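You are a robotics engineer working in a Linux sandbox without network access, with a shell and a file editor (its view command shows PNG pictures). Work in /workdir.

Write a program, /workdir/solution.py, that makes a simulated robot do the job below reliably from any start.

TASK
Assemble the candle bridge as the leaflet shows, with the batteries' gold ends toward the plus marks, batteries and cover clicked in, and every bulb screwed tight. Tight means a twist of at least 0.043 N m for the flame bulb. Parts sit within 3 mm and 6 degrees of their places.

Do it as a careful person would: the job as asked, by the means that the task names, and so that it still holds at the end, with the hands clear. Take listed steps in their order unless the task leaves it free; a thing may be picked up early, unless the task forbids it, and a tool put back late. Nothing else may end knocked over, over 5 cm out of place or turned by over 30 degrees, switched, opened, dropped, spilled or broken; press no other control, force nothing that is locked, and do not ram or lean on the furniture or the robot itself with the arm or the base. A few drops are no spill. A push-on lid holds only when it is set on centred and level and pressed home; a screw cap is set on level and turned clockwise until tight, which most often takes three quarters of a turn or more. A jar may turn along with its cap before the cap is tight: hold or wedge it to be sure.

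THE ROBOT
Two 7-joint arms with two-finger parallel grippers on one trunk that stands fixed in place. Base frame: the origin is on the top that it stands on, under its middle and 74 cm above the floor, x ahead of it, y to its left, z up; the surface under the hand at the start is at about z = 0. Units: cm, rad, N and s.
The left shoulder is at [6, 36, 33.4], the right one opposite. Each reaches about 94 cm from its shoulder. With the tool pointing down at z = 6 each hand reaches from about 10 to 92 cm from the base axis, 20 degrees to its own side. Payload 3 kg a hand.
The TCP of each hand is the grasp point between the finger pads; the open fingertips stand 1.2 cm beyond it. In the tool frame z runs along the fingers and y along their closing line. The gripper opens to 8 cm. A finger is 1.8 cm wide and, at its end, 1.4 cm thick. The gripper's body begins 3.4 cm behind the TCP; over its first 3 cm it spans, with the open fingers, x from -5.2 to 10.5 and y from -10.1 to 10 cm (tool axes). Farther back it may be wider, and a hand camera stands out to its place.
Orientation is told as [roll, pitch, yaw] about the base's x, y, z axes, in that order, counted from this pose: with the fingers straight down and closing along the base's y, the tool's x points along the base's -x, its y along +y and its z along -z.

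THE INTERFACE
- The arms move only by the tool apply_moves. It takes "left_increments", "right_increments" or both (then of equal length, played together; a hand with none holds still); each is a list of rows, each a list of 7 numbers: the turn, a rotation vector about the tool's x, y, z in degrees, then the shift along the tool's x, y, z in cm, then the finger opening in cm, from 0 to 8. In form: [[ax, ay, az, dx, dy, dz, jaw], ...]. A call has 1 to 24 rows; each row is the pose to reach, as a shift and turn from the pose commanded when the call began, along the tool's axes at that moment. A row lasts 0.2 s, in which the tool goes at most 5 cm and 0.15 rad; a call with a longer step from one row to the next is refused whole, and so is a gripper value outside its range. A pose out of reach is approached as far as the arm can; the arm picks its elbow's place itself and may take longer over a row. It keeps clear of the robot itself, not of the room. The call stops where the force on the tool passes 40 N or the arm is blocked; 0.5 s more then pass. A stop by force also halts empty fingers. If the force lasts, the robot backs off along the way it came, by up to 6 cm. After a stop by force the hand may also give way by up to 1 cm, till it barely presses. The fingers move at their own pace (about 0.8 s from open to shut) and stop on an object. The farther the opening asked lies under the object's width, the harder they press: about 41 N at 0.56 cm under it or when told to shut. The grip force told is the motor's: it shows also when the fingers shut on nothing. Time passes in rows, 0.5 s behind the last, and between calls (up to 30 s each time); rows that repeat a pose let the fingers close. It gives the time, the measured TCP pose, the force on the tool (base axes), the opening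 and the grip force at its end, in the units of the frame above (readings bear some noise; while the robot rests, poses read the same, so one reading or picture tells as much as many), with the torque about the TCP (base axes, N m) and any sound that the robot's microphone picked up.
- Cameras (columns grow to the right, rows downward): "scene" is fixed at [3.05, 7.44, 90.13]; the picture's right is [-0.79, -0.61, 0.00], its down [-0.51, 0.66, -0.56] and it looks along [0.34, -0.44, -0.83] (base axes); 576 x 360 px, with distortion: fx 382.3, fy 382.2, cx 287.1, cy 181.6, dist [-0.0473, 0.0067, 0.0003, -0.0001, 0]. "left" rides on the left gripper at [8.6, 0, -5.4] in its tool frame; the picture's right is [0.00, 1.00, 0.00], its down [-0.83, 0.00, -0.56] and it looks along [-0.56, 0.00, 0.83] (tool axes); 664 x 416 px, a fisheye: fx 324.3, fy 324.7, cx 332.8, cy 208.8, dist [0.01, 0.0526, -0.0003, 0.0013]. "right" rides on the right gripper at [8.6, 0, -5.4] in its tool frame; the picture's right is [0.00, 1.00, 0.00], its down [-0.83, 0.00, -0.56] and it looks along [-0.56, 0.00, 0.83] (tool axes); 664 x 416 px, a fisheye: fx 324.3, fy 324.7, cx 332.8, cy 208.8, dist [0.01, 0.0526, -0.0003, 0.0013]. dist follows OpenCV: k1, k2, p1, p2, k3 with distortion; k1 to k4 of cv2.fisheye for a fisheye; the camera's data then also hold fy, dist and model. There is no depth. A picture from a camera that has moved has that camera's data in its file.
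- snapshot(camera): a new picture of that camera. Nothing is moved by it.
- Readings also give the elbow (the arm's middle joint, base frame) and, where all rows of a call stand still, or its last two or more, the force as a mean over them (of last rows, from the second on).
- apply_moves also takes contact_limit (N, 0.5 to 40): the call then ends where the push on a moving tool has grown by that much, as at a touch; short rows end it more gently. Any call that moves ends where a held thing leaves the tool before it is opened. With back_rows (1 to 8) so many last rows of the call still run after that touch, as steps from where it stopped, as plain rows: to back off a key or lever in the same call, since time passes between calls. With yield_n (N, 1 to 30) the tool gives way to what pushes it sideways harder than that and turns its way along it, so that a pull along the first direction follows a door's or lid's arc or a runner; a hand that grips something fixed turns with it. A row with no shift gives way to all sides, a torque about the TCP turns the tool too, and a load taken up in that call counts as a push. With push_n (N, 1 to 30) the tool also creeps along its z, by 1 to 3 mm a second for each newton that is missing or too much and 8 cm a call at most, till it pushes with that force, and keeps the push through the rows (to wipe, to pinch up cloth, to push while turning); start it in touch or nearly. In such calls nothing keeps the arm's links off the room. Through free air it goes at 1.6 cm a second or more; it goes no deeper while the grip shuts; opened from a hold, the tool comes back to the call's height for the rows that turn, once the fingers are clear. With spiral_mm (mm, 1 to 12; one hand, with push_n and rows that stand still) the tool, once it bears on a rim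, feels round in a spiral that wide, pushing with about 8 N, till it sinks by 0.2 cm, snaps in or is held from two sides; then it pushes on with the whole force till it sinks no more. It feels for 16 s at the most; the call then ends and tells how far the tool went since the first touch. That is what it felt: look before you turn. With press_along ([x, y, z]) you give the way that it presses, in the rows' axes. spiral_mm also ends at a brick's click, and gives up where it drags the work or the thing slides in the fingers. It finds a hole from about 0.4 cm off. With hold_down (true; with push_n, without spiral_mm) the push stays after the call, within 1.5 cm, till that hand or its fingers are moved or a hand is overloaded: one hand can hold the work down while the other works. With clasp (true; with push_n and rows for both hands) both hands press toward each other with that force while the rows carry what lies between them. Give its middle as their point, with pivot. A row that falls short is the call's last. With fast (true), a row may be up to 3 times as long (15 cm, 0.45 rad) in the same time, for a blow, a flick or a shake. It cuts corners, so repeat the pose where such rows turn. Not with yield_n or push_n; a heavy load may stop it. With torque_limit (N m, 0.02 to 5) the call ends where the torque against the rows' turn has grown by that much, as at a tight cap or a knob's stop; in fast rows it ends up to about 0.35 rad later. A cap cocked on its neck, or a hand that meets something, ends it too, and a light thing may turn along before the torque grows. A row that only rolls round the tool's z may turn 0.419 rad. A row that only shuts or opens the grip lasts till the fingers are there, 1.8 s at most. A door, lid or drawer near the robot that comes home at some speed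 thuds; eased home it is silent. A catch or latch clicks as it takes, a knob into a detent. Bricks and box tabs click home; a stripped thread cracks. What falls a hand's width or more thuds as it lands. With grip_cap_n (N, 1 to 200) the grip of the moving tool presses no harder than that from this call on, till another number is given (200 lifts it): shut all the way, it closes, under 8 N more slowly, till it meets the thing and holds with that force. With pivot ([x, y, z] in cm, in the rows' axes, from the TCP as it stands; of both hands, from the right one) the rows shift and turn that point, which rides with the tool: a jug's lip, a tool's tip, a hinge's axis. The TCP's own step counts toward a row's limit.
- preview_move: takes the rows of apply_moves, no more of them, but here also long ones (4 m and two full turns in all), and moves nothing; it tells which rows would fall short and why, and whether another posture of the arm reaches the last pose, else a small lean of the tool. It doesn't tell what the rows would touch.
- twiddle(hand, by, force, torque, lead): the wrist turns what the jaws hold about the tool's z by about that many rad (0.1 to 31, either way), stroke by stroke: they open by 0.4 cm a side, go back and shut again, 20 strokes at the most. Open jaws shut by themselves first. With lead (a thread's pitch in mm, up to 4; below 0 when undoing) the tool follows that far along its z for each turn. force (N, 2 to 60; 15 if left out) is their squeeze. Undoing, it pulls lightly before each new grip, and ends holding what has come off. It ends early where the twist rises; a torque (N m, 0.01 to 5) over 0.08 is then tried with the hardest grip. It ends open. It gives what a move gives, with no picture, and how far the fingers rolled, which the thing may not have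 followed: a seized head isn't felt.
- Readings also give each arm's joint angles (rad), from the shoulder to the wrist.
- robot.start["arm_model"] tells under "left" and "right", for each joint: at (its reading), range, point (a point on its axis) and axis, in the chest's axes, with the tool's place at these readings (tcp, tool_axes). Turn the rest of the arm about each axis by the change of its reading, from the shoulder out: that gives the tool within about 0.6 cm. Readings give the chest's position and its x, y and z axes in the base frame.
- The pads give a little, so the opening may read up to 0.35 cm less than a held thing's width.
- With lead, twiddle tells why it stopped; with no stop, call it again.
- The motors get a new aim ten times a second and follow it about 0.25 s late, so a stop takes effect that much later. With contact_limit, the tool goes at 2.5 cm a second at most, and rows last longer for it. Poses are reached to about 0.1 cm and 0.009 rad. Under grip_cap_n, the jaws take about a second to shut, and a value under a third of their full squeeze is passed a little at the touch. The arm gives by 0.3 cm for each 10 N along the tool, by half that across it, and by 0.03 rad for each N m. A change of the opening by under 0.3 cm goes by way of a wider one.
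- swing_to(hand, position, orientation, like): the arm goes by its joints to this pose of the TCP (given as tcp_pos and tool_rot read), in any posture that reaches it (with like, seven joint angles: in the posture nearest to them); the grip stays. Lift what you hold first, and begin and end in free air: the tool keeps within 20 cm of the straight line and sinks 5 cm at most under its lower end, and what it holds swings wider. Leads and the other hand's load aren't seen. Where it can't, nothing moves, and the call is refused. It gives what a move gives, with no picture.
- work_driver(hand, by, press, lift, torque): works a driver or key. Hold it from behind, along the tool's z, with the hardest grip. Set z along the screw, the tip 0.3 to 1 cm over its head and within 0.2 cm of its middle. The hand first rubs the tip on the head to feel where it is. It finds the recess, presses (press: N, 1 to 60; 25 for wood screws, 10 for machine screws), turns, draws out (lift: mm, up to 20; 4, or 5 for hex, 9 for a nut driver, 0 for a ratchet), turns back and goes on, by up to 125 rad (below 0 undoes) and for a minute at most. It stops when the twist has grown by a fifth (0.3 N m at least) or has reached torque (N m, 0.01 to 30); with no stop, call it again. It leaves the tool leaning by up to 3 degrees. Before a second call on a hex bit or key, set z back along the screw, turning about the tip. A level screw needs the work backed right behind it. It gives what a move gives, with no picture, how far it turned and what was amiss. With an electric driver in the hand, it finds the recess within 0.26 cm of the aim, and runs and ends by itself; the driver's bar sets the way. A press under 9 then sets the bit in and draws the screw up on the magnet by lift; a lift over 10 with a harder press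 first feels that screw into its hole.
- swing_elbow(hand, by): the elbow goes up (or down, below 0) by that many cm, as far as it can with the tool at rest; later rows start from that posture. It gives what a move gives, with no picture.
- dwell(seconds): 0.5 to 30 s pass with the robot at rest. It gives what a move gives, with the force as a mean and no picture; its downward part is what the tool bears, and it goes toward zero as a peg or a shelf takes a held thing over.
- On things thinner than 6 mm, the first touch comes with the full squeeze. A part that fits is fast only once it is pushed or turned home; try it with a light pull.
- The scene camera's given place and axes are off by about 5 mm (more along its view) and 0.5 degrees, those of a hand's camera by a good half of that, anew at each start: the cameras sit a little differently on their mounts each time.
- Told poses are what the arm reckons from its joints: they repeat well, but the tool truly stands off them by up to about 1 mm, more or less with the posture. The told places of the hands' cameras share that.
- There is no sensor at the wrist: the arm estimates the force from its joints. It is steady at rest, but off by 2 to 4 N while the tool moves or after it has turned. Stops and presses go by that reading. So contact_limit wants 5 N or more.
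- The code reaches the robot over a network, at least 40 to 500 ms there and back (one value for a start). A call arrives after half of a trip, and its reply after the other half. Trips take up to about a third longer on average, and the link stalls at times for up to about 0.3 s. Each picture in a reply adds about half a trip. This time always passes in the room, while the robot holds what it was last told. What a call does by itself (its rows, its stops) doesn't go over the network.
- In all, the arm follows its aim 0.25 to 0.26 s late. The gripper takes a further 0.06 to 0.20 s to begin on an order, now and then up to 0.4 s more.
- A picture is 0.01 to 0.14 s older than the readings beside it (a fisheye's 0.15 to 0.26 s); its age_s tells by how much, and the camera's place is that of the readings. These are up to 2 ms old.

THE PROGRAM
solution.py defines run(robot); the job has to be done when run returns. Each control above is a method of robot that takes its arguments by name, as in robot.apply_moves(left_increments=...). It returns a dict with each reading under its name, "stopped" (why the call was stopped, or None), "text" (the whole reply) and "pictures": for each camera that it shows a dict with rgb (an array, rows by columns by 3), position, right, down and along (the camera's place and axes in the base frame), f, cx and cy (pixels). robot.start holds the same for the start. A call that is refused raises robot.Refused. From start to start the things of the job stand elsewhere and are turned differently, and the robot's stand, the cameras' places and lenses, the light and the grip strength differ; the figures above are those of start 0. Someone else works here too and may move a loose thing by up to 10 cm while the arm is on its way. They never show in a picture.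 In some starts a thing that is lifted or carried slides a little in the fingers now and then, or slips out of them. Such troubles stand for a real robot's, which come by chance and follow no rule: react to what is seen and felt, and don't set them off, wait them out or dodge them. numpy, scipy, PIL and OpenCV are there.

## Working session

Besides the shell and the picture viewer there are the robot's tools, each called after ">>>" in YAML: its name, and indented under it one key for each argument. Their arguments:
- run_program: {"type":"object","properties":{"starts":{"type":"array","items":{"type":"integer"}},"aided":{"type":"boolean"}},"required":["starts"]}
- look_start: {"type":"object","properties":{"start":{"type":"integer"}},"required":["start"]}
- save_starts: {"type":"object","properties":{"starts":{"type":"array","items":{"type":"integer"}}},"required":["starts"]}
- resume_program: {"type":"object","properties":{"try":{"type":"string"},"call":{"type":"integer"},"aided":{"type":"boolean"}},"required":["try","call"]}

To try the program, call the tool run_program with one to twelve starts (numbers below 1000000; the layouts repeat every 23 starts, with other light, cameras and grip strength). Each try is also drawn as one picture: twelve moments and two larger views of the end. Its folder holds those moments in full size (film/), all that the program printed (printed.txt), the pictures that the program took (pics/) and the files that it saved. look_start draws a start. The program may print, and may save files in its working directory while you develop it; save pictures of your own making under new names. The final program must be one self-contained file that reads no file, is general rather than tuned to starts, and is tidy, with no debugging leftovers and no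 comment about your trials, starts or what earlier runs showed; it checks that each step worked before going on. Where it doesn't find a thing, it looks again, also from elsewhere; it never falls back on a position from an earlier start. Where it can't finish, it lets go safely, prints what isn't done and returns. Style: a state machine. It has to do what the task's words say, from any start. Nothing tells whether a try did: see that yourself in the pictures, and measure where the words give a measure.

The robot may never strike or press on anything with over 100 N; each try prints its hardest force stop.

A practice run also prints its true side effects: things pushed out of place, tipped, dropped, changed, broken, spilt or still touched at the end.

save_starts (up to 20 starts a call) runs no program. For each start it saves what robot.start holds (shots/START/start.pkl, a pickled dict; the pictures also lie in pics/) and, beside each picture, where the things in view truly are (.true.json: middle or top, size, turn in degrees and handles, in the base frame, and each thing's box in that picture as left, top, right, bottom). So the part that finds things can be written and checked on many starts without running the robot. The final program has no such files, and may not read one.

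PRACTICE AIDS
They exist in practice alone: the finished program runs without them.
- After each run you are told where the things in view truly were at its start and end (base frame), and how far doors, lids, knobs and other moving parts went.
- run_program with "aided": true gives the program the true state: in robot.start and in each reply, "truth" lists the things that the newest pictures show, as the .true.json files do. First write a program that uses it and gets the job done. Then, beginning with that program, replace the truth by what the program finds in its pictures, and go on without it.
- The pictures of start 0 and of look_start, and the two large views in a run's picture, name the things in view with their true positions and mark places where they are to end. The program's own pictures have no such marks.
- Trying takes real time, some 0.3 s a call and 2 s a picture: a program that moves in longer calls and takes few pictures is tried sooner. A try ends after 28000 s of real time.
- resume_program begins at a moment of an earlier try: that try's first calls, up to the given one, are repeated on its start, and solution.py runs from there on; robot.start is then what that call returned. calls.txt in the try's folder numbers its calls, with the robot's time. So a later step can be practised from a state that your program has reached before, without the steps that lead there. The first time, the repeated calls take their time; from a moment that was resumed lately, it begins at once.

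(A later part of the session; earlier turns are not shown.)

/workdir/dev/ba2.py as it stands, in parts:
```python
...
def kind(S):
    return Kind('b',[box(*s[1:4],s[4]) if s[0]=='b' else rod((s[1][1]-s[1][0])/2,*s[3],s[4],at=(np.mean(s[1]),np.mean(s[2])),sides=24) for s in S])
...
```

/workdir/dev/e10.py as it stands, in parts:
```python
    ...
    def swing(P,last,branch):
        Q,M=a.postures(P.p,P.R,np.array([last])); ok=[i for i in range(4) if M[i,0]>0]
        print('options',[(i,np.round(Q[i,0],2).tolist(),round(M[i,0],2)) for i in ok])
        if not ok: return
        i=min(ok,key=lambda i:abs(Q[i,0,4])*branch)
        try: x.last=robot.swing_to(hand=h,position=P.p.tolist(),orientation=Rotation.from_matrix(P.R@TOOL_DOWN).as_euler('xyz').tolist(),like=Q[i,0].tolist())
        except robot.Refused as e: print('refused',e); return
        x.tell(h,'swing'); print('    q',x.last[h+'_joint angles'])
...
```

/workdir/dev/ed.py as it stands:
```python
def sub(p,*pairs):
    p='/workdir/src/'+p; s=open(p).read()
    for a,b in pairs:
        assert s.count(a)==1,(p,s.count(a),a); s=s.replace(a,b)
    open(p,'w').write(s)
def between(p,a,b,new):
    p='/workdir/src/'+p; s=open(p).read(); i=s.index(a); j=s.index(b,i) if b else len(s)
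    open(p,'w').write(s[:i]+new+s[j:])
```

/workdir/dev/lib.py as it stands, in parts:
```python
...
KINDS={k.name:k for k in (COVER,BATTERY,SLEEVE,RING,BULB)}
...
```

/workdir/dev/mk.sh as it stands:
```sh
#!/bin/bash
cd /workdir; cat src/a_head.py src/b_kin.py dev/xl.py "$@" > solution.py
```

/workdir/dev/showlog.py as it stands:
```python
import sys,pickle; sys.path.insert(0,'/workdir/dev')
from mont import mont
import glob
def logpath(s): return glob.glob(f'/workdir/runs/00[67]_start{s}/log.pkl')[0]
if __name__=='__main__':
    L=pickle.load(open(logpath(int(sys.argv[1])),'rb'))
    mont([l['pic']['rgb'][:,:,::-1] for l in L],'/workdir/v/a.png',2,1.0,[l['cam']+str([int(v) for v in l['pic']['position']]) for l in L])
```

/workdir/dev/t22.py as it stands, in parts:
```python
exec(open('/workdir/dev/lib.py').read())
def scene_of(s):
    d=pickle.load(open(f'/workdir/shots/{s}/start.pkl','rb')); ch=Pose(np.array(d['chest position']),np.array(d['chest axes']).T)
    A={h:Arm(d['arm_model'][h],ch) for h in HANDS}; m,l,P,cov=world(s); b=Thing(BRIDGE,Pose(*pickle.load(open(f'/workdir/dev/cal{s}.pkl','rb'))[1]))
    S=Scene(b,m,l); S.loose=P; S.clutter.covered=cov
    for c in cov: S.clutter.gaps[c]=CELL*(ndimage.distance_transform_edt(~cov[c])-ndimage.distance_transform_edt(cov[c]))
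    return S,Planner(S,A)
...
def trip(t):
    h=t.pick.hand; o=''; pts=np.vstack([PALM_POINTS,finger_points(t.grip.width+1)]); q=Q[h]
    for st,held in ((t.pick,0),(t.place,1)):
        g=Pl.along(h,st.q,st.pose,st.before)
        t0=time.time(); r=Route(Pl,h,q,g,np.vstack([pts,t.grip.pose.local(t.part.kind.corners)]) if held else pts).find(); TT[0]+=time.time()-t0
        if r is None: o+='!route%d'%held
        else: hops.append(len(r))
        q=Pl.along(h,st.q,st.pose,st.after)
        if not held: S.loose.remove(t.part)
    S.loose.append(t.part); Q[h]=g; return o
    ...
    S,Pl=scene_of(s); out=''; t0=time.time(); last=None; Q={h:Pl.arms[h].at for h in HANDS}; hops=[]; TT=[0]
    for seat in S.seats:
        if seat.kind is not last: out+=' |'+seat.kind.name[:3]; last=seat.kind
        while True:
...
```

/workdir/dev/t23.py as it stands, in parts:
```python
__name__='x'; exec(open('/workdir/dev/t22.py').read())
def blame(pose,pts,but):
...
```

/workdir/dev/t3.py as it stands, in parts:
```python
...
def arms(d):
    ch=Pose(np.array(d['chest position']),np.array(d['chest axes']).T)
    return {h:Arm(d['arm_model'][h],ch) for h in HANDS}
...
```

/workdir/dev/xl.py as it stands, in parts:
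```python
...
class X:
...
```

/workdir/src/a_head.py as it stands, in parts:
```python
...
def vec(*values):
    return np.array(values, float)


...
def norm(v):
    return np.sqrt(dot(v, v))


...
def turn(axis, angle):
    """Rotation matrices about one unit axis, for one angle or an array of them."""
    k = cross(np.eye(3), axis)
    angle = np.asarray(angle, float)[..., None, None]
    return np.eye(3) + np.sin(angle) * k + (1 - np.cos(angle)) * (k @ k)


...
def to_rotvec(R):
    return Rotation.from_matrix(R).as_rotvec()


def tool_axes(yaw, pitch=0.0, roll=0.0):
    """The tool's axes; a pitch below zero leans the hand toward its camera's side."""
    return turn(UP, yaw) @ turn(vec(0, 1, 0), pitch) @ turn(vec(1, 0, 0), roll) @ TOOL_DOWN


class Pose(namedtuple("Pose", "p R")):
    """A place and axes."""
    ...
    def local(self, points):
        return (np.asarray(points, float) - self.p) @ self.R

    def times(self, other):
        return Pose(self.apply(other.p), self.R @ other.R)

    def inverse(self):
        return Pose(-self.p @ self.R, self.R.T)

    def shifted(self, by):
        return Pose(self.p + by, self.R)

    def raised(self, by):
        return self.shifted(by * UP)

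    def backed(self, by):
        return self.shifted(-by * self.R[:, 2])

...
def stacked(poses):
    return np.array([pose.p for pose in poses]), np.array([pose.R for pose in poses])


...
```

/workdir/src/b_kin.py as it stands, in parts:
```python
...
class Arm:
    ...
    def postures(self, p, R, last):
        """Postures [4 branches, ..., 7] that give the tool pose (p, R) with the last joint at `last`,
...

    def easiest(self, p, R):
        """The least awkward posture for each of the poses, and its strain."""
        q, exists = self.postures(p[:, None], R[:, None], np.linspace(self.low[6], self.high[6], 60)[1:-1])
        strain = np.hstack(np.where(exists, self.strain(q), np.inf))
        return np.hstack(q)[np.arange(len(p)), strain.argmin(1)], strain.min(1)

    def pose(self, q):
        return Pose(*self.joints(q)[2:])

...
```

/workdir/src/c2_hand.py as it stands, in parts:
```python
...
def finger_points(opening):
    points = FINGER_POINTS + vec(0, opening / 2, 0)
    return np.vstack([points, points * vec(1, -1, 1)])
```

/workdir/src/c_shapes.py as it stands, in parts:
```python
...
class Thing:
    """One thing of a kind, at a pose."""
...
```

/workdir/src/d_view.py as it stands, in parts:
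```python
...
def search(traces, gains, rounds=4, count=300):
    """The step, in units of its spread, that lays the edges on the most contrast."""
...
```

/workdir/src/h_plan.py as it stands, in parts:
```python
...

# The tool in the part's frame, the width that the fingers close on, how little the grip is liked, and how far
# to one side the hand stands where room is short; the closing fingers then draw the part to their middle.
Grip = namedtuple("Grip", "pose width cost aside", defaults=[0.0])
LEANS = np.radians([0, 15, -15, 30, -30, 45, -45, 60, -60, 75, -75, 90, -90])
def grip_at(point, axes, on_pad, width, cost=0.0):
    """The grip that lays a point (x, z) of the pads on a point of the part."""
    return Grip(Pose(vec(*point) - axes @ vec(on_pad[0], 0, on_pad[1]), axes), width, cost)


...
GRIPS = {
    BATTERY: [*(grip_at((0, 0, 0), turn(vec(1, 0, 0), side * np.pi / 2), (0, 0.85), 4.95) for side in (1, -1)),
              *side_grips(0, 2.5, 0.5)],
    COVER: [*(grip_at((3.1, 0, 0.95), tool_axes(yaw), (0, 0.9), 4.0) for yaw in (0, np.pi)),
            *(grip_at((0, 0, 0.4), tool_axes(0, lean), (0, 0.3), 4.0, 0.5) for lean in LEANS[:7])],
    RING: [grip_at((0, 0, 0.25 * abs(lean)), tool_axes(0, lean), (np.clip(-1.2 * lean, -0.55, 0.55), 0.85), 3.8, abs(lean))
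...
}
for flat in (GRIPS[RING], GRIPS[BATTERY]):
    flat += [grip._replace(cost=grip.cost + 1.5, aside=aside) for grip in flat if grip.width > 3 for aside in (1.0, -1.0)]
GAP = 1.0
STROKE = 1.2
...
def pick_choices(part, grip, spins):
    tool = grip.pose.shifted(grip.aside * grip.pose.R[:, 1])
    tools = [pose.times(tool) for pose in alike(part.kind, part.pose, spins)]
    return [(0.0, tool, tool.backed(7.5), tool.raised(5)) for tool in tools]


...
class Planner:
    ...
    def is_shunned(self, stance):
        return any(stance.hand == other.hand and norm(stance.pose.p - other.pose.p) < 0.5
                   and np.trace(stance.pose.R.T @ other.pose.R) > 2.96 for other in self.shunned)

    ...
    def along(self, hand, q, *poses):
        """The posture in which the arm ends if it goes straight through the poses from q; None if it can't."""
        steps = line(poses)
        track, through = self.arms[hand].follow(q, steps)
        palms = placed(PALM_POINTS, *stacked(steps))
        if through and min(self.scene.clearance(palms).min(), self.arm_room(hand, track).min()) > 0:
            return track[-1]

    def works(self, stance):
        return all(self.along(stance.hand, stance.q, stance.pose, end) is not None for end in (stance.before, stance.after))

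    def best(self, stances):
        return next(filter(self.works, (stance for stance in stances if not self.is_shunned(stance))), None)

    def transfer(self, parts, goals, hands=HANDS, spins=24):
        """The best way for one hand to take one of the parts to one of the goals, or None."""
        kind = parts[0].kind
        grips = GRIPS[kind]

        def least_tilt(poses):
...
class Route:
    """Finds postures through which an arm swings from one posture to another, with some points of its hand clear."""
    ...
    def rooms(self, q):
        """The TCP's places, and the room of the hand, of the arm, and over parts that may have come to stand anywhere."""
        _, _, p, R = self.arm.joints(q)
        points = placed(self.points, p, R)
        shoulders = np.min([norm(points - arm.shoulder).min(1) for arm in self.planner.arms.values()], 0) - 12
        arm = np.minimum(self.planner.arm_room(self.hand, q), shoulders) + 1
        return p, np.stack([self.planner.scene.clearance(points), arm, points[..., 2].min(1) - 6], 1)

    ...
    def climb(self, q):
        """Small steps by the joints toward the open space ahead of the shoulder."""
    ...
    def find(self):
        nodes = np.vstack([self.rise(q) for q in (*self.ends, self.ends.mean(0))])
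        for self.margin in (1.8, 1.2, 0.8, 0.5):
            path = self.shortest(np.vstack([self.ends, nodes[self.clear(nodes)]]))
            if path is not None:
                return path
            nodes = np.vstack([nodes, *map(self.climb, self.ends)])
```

```bash
cd /workdir; cat > dev/e13.py <<'E'
import re
def run(robot):
    x=X(robot); x.tell=lambda *a:None
    x.swing('right',Pose(vec(21,-75,42),tool_axes(-1.)))
    first=True
    for name,yaw0,pitch,rmax in (('end',np.pi/2,0,22.5),('back',np.pi,0,18),('back30',np.pi,-.52,16),('cam',0,0,23),('cam30',0,.52,19)):
      for deg in (0,45,90):
        if name!='end' and deg!=45: continue
        a=np.radians(deg); u=vec(np.cos(a),np.sin(a),0); R=tool_axes(a+yaw0,pitch)
        try: x.swing('left',Pose(vec(6,-36,30)+30*u,R))
        except robot.Refused:
            R=tool_axes(a+yaw0+np.pi,pitch)
            try: x.swing('left',Pose(vec(6,-36,30)+30*u,R))
            except robot.Refused: print(name,deg,'refused'); continue
        out=[]
        for z in (1.5,3.5,5.5,7.2,10,14):
            inv=x.pose('left').inverse(); rs=rmax-.3*np.arange(22); P=[Pose(vec(6,-36,z)+r*u,R) for r in [28,25,*rs]]
            rows=[[*np.degrees(to_rotvec(inv.times(b).R)).tolist(),*inv.times(b).p.tolist(),5.] for b in P]
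            t=robot.preview_move(left_increments=rows)['text']
            if first: print(t[:600]); first=False
            m=re.search(r'rows? (\d+)',t); out.append('%g:%s'%(z,'ok' if 'every row' in t else (round(rs[int(m[1])-3],1) if m and int(m[1])>2 else t[:80])))
        print(name,deg,*out)
E
dev/mk.sh dev/e13.py; export OMP_NUM_THREADS=1 OPENBLAS_NUM_THREADS=1; python dev/t20.py 8 13 14 17 22 6
```

```text
(no output)
```

>>> run_program:
  starts: [20]

```text
start 20: the program ran to its end; ended at 29 s after 50 calls; force stops 0; side effects: none; picture: runs/017_start20/film.png
truly, at the start (base frame, cm): candle bridge middle [33.3, -0.1, 7.4], turned -95.0 degrees; drip ring middle [22.1, 38.8, 0.6], turned -163.0 degrees; candle sleeve middle [20.0, 40.8, 2.9], turned 65.0 degrees; drip ring middle [21.3, 17.0, 0.6], turned 3.0 degrees; candle sleeve middle [25.8, 40.0, 2.9], turned 0.0 degrees; drip ring middle [46.8, -1.6, 0.6], turned 148.0 degrees; candle sleeve middle [17.3, 2.6, 2.9], turned -104.0 degrees; drip ring middle [32.2, 35.7, 0.6], turned -150.0 degrees; candle sleeve middle [15.8, 8.8, 2.9], turned 81.0 degrees; drip ring middle [43.8, 32.3, 0.6], turned -14.0 degrees; candle sleeve middle [22.6, 9.2, 2.9], turned 5.0 degrees; flame bulb middle [9.8, -13.0, 2.6], turned 119.0 degrees; flame bulb middle [57.1, -21.6, 2.6], turned -135.0 degrees; flame bulb middle [23.3, -30.0, 2.6], turned -172.0 degrees; flame bulb middle [12.5, -19.9, 2.6], turned -150.0 degrees; flame bulb middle [19.9, -9.7, 2.6], turned -39.0 degrees
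truly, at the end (base frame, cm): candle bridge middle [33.3, -0.1, 7.4], turned -95.0 degrees; drip ring middle [22.1, 38.8, 0.6], turned -163.0 degrees; candle sleeve middle [20.0, 40.8, 2.9], turned 65.0 degrees; drip ring middle [21.3, 17.0, 0.6], turned 3.0 degrees; candle sleeve middle [25.8, 40.0, 2.9], turned 0.0 degrees; drip ring middle [46.8, -1.6, 0.6], turned 148.0 degrees; candle sleeve middle [17.3, 2.6, 2.9], turned -104.0 degrees; drip ring middle [32.2, 35.7, 0.6], turned -150.0 degrees; candle sleeve middle [15.8, 8.8, 2.9], turned 81.0 degrees; drip ring middle [43.8, 32.3, 0.6], turned -14.0 degrees; candle sleeve middle [22.6, 9.2, 2.9], turned 5.0 degrees; flame bulb middle [9.8, -13.0, 2.6], turned 119.0 degrees; flame bulb middle [57.1, -21.6, 2.6], turned -135.0 degrees; flame bulb middle [23.3, -30.0, 2.6], turned -172.0 degrees; flame bulb middle [12.5, -19.9, 2.6], turned -150.0 degrees; flame bulb middle [19.9, -9.7, 2.6], turned -39.0 degrees
left hand would fall short: row 12, 13, 14, 15, 16, 17, 18, 19, 20, 21, 22, 23, 24 (row 12: the arm would meet the robot's body; short by 0.4 cm and 0.0 rad; no clear posture reaches the last pose from here)
end 0 1.5:19.8 3.5:19.8 5.5:19.8 7.2:19.8 10:20.4 14:21.0
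end 45 1.5:19.8 3.5:20.1 5.5:20.1 7.2:20.1 10:20.1 14:18.0
end 90 1.5:left hand would fall short: row 1, 2, 3, 4, 5, 6, 7, 8, 9, 10, 11, 12, 13, 14, 1 3.5:left hand would fall short: row 1, 2, 3, 4, 5, 6, 7, 8, 9, 10, 11, 12, 13, 14, 1 5.5:left hand would fall short: row 1, 2, 3, 4, 5, 6, 7, 8, 9, 10, 11, 12, 13, 14, 1 7.2:left hand would fall short: row 1, 2, 3, 4, 5, 6, 7, 8, 9, 10, 11, 12, 13, 14, 1 10:left hand would fall short: row 1, 2, 3, 4, 5, 6, 7, 8, 9, 10, 11, 12, 13, 14, 1 14:left hand would fall short: row 1, 2, 3, 4, 5, 6, 7, 8, 9, 10, 11, 12, 13, 14, 1
back 45 1.5:15.0 3.5:15.9 5.5:17.1 7.2:17.4 10:18.0 14:18.0
back30 45 1.5:12.1 3.5:12.1 5.5:12.1 7.2:12.1 10:10.9 14:10.6
cam 45 1.5:20.9 3.5:20.9 5.5:20.9 7.2:20.9 10:20.3 14:20.6
cam30 45 1.5:16.0 3.5:16.0 5.5:15.7 7.2:ok 10:ok 14:ok
```

View /workdir/v/a.png

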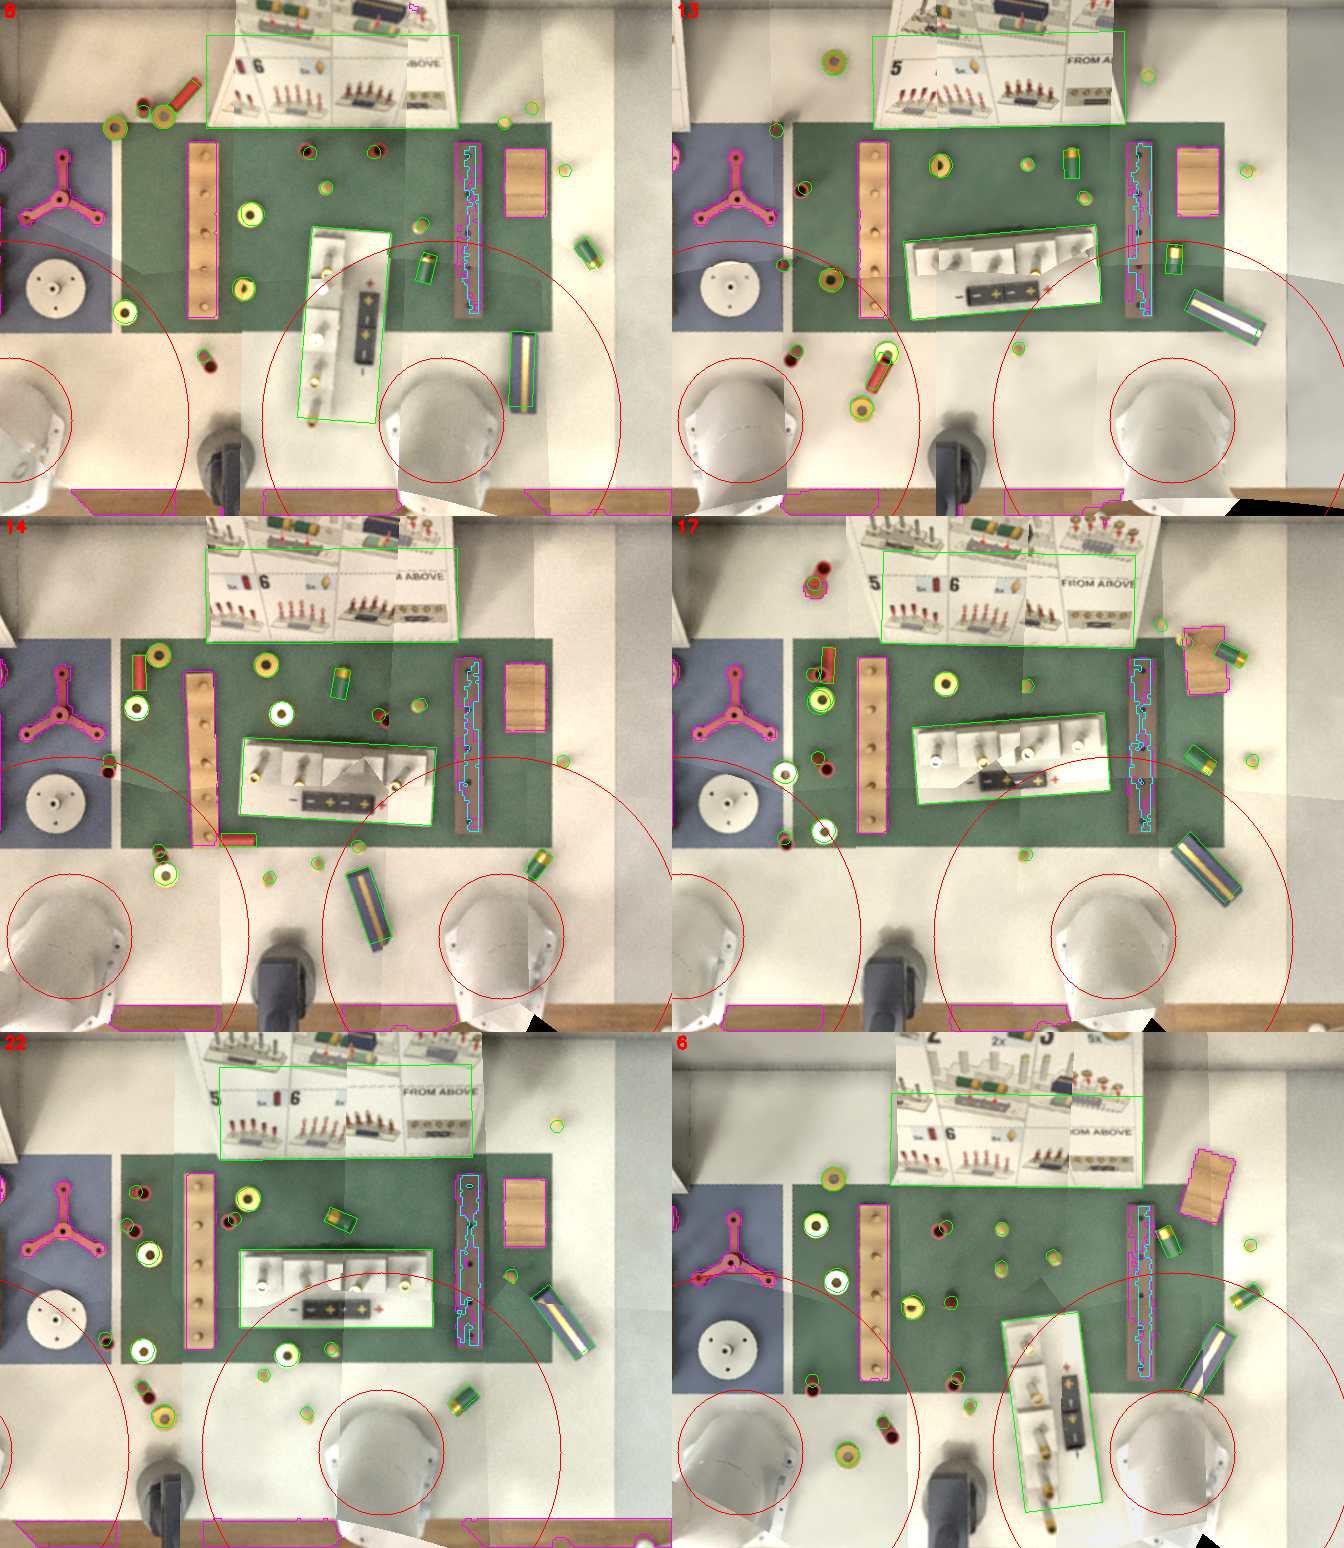

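```bash
cd /workdir; export OMP_NUM_THREADS=1 OPENBLAS_NUM_THREADS=1
python - <<'E'
exec(open('dev/ed.py').read())
sub('h_plan.py',('''# The tool in the part's frame, the width that the fingers close on, how little the grip is liked, and how far
# to one side the hand stands where room is short; the closing fingers then draw the part to their middle.
Grip = namedtuple("Grip", "pose width cost aside", defaults=[0.0])''','''# The tool in the part's frame, the width that the fingers close on, and how little the grip is liked. Where room
# is short, the hand comes down `aside` from there or `askew`, and the closing fingers draw the part square.
Grip = namedtuple("Grip", "pose width cost aside askew", defaults=[0.0, 0.0])'''),
('''            *(grip_at((0, 0, 0.4), tool_axes(0, lean), (0, 0.3), 4.0, 0.5) for lean in LEANS[:7])],''','''            *(grip_at((x, 0, 0.4), tool_axes(0, lean), (0, 0.3), 4.0, 0.5 + 0.1 * abs(x))
              for x in (0, 4.5, -4.5) for lean in LEANS[[0, 3, 4, 5]])],'''),
('''for flat in (GRIPS[RING], GRIPS[BATTERY]):
    flat += [grip._replace(cost=grip.cost + 1.5, aside=aside) for grip in flat if grip.width > 3 for aside in (1.0, -1.0)]
''','''for flat, askew in ((RING, 0), (BATTERY, 0), (COVER, 0), (COVER, 0.3)):
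    GRIPS[flat] += [grip._replace(cost=grip.cost + 1.5 + 3 * askew, aside=side, askew=side * askew)
                    for grip in GRIPS[flat] if grip.width > 3 and not grip.aside for side in (1, -1)]
'''),
('''    tool = grip.pose.shifted(grip.aside * grip.pose.R[:, 1])
''','''    tool = grip.pose.times(Pose(vec(0, grip.aside, 0), turn(vec(1, 0, 0), grip.askew)))
'''),
("tool.backed(7.5), tool.raised(5))","tool.backed(4), tool.raised(2))"),
('''    def works(self, stance):
        return all(self.along(stance.hand, stance.q, stance.pose, end) is not None for end in (stance.before, stance.after))

    def best(self, stances):
        return next(filter(self.works, (stance for stance in stances if not self.is_shunned(stance))), None)
''','''    def best(self, stances):
        """The first of the stances from which the arm gets on to its poses before and after, in some posture."""
        for stance in itertools.filterfalse(self.is_shunned, stances):
            arm = self.arms[stance.hand]
            for q in itertools.chain([stance.q], arm.others(stance.pose)):
                if all(self.along(stance.hand, q, stance.pose, end) is not None for end in (stance.before, stance.after)):
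                    return stance._replace(q=q, cost=stance.cost + arm.strain(q) - arm.strain(stance.q))
'''))
between('b_kin.py','    def easiest(self','    def pose(self','''    def choices(self, p, R):
        """Postures [pose, choice, 7] for the poses, and their strain."""
        q, exists = self.postures(p[:, None], R[:, None], np.linspace(self.low[6], self.high[6], 60)[1:-1])
        return np.hstack(q), np.hstack(np.where(exists, self.strain(q), np.inf))

    def easiest(self, p, R):
        q, strain = self.choices(p, R)
        return q[np.arange(len(p)), strain.argmin(1)], strain.min(1)

    def others(self, pose, count=4):
        """Yields the next easiest postures for a pose that differ clearly from the easiest and from each other."""
        (q,), (strain,) = self.choices(*stacked([pose]))
        for _ in range(count):
            strain[norm(q - q[strain.argmin()]) < 0.6] = np.inf
            if np.isfinite(strain.min()):
                yield q[strain.argmin()]

''')
s=open('dev/t22.py').read()
s=s.replace("g=Pl.along(h,st.q,st.pose,st.before)\n","g=Pl.along(h,st.q,st.pose,st.before)\n")
s=s.replace("if r is None: o+='!route%d'%held","if r is None: o+='!route%d'%held; pickle.dump((s,h,q,g,held and t.grip.pose.local(t.part.kind.corners),t.grip.width,[x.filled for x in S.seats],[(p.kind.name,tuple(p.pose)) for p in S.loose]),open('/tmp/fail%d_%d.pkl'%(s,len(hops)),'wb'))").replace("pickle.dump((s,h,q,g,held and t.grip.pose.local(t.part.kind.corners),","pickle.dump((s,h,q,g,t.grip.pose.local(t.part.kind.corners) if held else np.zeros((0,3)),")
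s=s.replace("    for seat in S.seats:\n","    for seat in S.seats[:int(os.environ.get('N',18))]:\n").replace("exec(open('/workdir/dev/lib.py').read())","exec(open('/workdir/dev/lib.py').read()); import os")
open('dev/t22.py','w').write(s)
E
rm -f /tmp/fail*; export N=3; (timeout 570 python dev/t22.py 22 8 14 17 6 > v/o1.txt 2>&1 &  timeout 570 python dev/t22.py 18 5 12 13 > v/o2.txt 2>&1; wait); cat v/o1.txt v/o2.txt; ls /tmp/fail*
```

```text
22 27s 24s [0 2 2 1]  |bat!route1 r2.6(15/0P)!route0 [bat r3.3(0/0p)] l |cov!route1 r3.4(0/0P)
8 12s 10s [0 2 3]  |bat!route1 l r2.9(0/0P) |cov r6.3(0/0pP)
14 4s 1s [0 3 3]  |bat [bat r1.0(15/15)] r NONE |cov l2.4(0/0)
17 15s 12s [0 2 5]  |bat r [bat r4.4(55/45)] l |cov!route1 r6.1(0/0~p)
6 17s 16s [0 4 1]  |bat r3.8(15/0P) l2.4(15/0) |cov!route0 r5.5(0/0pP)
18 25s 23s [0 1 1 2]  |bat r!route1 r3.0(0/0P) |cov!route0 r3.3(0/0P)
5 27s 20s [0 1]  |bat!route1 r2.9(0/0P)!route0!route1 r4.2(15/0P) |cov NONE
12 36s 35s [0 1]  |bat!route1 r2.2(15/0P)!route0!route1 r4.5(15/0P) |cov!route0!route1 r4.2(0/0P)
13 11s 8s [1 1 3 2]  |bat l [bat l1.9(0/0)] l |cov!route1 r6.1(17/0~)
/tmp/fail12_1.pkl
/tmp/fail13_7.pkl
/tmp/fail17_7.pkl
/tmp/fail18_3.pkl
/tmp/fail22_1.pkl
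/tmp/fail22_5.pkl
/tmp/fail5_1.pkl
/tmp/fail6_4.pkl
/tmp/fail8_1.pkl
```

```bash
cd /workdir; export OMP_NUM_THREADS=1 OPENBLAS_NUM_THREADS=1; cat > dev/t25.py <<'E'
__name__='x'; exec(open('/workdir/dev/t22.py').read())
def load(f):
    global S,Pl
    s,h,q,g,held,w,filled,loose=pickle.load(open(f,'rb')); S,Pl=scene_of(s); S.loose=[Thing(KINDS[k],Pose(*p)) for k,p in loose]
    for x,v in zip(S.seats,filled): x.filled=v
    return Route(Pl,h,q,g,np.vstack([PALM_POINTS,finger_points(w+1),held]))
if sys.argv[1]=='v':
  for f in sys.argv[2:]:
    R=load(f); R.margin=.8; print(f,R.hand,R.end_rooms.round(1).tolist())
    for q in R.ends:
        c=np.array([q,*R.climb(q)]); p,rm=R.rooms(c); print('   ',q.round(1),'->',c[-1].round(1)); print('      z',p[:,2].round(0),'rooms',rm[-1].round(1))
else:
  for f in sys.argv[1:]:
    R=load(f); t=time.time(); r=R.find(); print(f,None if r is None else len(r),R.margin,'%.1fs'%(time.time()-t))
E
python dev/t25.py v /tmp/fail*
```

```text
/tmp/fail12_1.pkl right [[1.6, 3.0, -4.0], [0.2, 3.0, -0.7]]
    [-0.3  0.1 -0.3  2.9  0.5  0.1 -1. ] -> [ 0.1 -0.6 -0.3  2.8  1.   0.4 -2.2]
      z [ 5. 33. 32. 32. 33. 35. 34. 33. 32. 32. 33. 34. 34. 33. 33.] rooms [ 2.   3.  18.4]
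    [-0.3  0.3  1.4  2.8  2.3 -0.3 -3.1] -> [-0.8 -0.7  0.6  2.8  1.3  0.3 -2.4]
      z [ 9. 20. 29. 33. 32. 32. 33. 33. 32. 34. 33. 31. 34. 34. 35.] rooms [ 2.   3.  23.1]
/tmp/fail13_7.pkl right [[1.9, 3.0, -4.4], [0.2, 3.0, -1.1]]
    [ 1.4  1.1 -1.3  3.   1.4  1.2 -2.6] -> [ 1.6  0.7 -1.5  2.   0.1  1.8 -3. ]
      z [ 5. 14. 33. 33. 33. 33. 32. 34. 34. 34. 34. 32. 32. 36. 34.] rooms [ 2.   3.  22.4]
    [-0.1  0.2  0.9  2.8 -0.5  0.3 -3.5] -> [-0.8 -0.4  0.9  2.3 -0.3  1.3 -3.3]
      z [ 8. 29. 35. 32. 34. 33. 34. 33. 35. 32. 32. 33. 34. 34. 34.] rooms [ 2.   3.  23.7]
/tmp/fail17_7.pkl right [[0.9, 3.0, -4.0], [0.3, 3.0, -1.0]]
    [-0.7  0.2 -0.6  2.8 -2.4 -0.2  0.4] -> [-0.8 -0.7  0.7  2.8 -1.8  0.1 -1.1]
      z [ 5. 24. 34. 35. 32. 35. 35. 35. 34. 32. 32. 33. 34. 34. 32.] rooms [ 2.   3.  16.3]
    [-1.   0.2  1.4  2.9 -0.8  0.3 -3.5] -> [-2.1  1.1  1.7  2.8 -0.7  0.2 -2.5]
      z [ 8. 18. 33. 33. 33. 34. 33. 34. 33. 35. 32. 34. 34. 33. 32.] rooms [ 2.   3.  19.1]
/tmp/fail18_3.pkl right [[1.2, 3.0, -0.9], [2.0, 3.0, 0.2]]
    [-1.7  0.2  0.9  2.9  2.3 -0.2 -1.5] -> [-1.  -0.8  1.2  2.7  0.2  0.2 -1. ]
      z [ 6. 23. 33. 32. 36. 34. 33. 33. 34. 33. 34. 34. 35. 34. 33.] rooms [ 2.   3.  21.2]
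    [-1.1  0.4 -0.   2.3  0.   0.5  1.5] -> [-0.9 -0.9  1.1  2.8  0.2  0.5  1. ]
      z [ 7. 30. 34. 33. 35. 32. 32. 33. 33. 34. 33. 35. 34. 33. 33.] rooms [ 2.   3.  22.4]
/tmp/fail22_1.pkl right [[1.2, 3.0, -0.8], [1.1, 3.0, -1.1]]
    [-0.4  0.4  1.1  2.7  2.1 -0.4 -1.5] -> [-0.4 -0.4  0.8  2.9  0.9 -0.4 -2. ]
      z [ 6. 25. 34. 34. 32. 32. 32. 33. 34. 31. 33. 35. 35. 36. 32.] rooms [ 2.  3. 20.]
    [-0.8  0.1 -0.4  2.9 -2.8 -0.1 -0.7] -> [-0.7 -0.3  0.3  2.7 -0.6 -0.2 -1. ]
      z [ 6. 25. 32. 33. 37. 35. 34. 31. 32. 33. 33. 33. 32. 33. 33.] rooms [ 2.   3.  21.8]
/tmp/fail22_5.pkl right [[2.0, 3.0, -4.0], [0.2, 3.0, -1.0]]
    [-0.8  0.2 -0.   2.8  0.1  0.2  1.6] -> [ 0.1 -0.5 -0.1  2.6 -0.1  0.9  1. ]
      z [ 5. 36. 32. 33. 33. 34. 33. 35. 33. 34. 34. 32. 34. 33. 33.] rooms [ 2.  3. 23.]
    [-0.8  0.3  1.2  2.8  2.2 -0.4 -3.5] -> [-2.   1.1  1.4  2.6  1.   1.1 -2.6]
      z [ 8.  8. 12. 29. 34. 34. 35. 34. 32. 35. 32. 33. 33. 32. 33.] rooms [ 2.   3.  14.2]
/tmp/fail5_1.pkl right [[1.0, 3.0, -4.0], [0.6, 3.0, -1.9]]
    [ 0.8  0.4 -0.6  2.7  0.2 -0.1  0.9] -> [ 0.4 -0.5 -0.4  2.5 -0.2  0.9 -0.6]
      z [ 4. 32. 30. 33. 31. 30. 34. 35. 34. 33. 33. 32. 35. 34. 34.] rooms [ 2.   3.  25.9]
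    [ 0.4  0.2 -1.   2.9 -2.2 -0.2 -1.5] -> [ 0.1 -0.5 -0.1  2.8 -1.   0.7 -1.1]
      z [ 6. 25. 33. 34. 32. 35. 35. 33. 33. 34. 33. 34. 34. 31. 31.] rooms [ 2.   3.  22.9]
/tmp/fail6_4.pkl right [[0.6, 3.0, -0.9], [2.0, 3.0, 0.2]]
    [ 1.   0.1  0.5  2.9  2.7 -0.1  0.2] -> [ 0.2 -0.5  0.   2.7  1.8  0.1 -0.3]
      z [ 6.  6.  6. 14. 29. 34. 35. 33. 33. 33. 33. 33. 33. 33. 36.] rooms [ 2.   3.  23.6]
    [-1.   0.1  0.8  2.8  2.7 -0.2  0.8] -> [-0.8 -0.8  0.8  2.8  1.8  0.9  0.6]
      z [ 7. 28. 34. 32. 33. 33. 33. 34. 35. 33. 32. 34. 33. 34. 34.] rooms [ 2.   3.  23.3]
/tmp/fail8_1.pkl left [[2.0, 3.0, -4.0], [0.6, 2.9, -1.8]]
    [ 1.   1.3  0.6  0.8 -0.8  1.4 -0.3] -> [ 0.5  0.5 -0.1  2.  -0.7  2.5  0.2]
      z [ 4. 36. 36. 31. 35. 32. 34. 33. 33. 33. 33. 34. 33. 35. 33.] rooms [ 2.   3.  15.9]
    [ 1.3  0.6  0.1  2.  -0.1  0.6 -0.3] -> [ 1.1  0.1 -0.7  2.1 -0.8  1.9 -0.3]
      z [ 6. 21. 33. 31. 29. 34. 33. 34. 33. 34. 33. 33. 35. 34. 35.] rooms [ 2.   3.  24.9]
```

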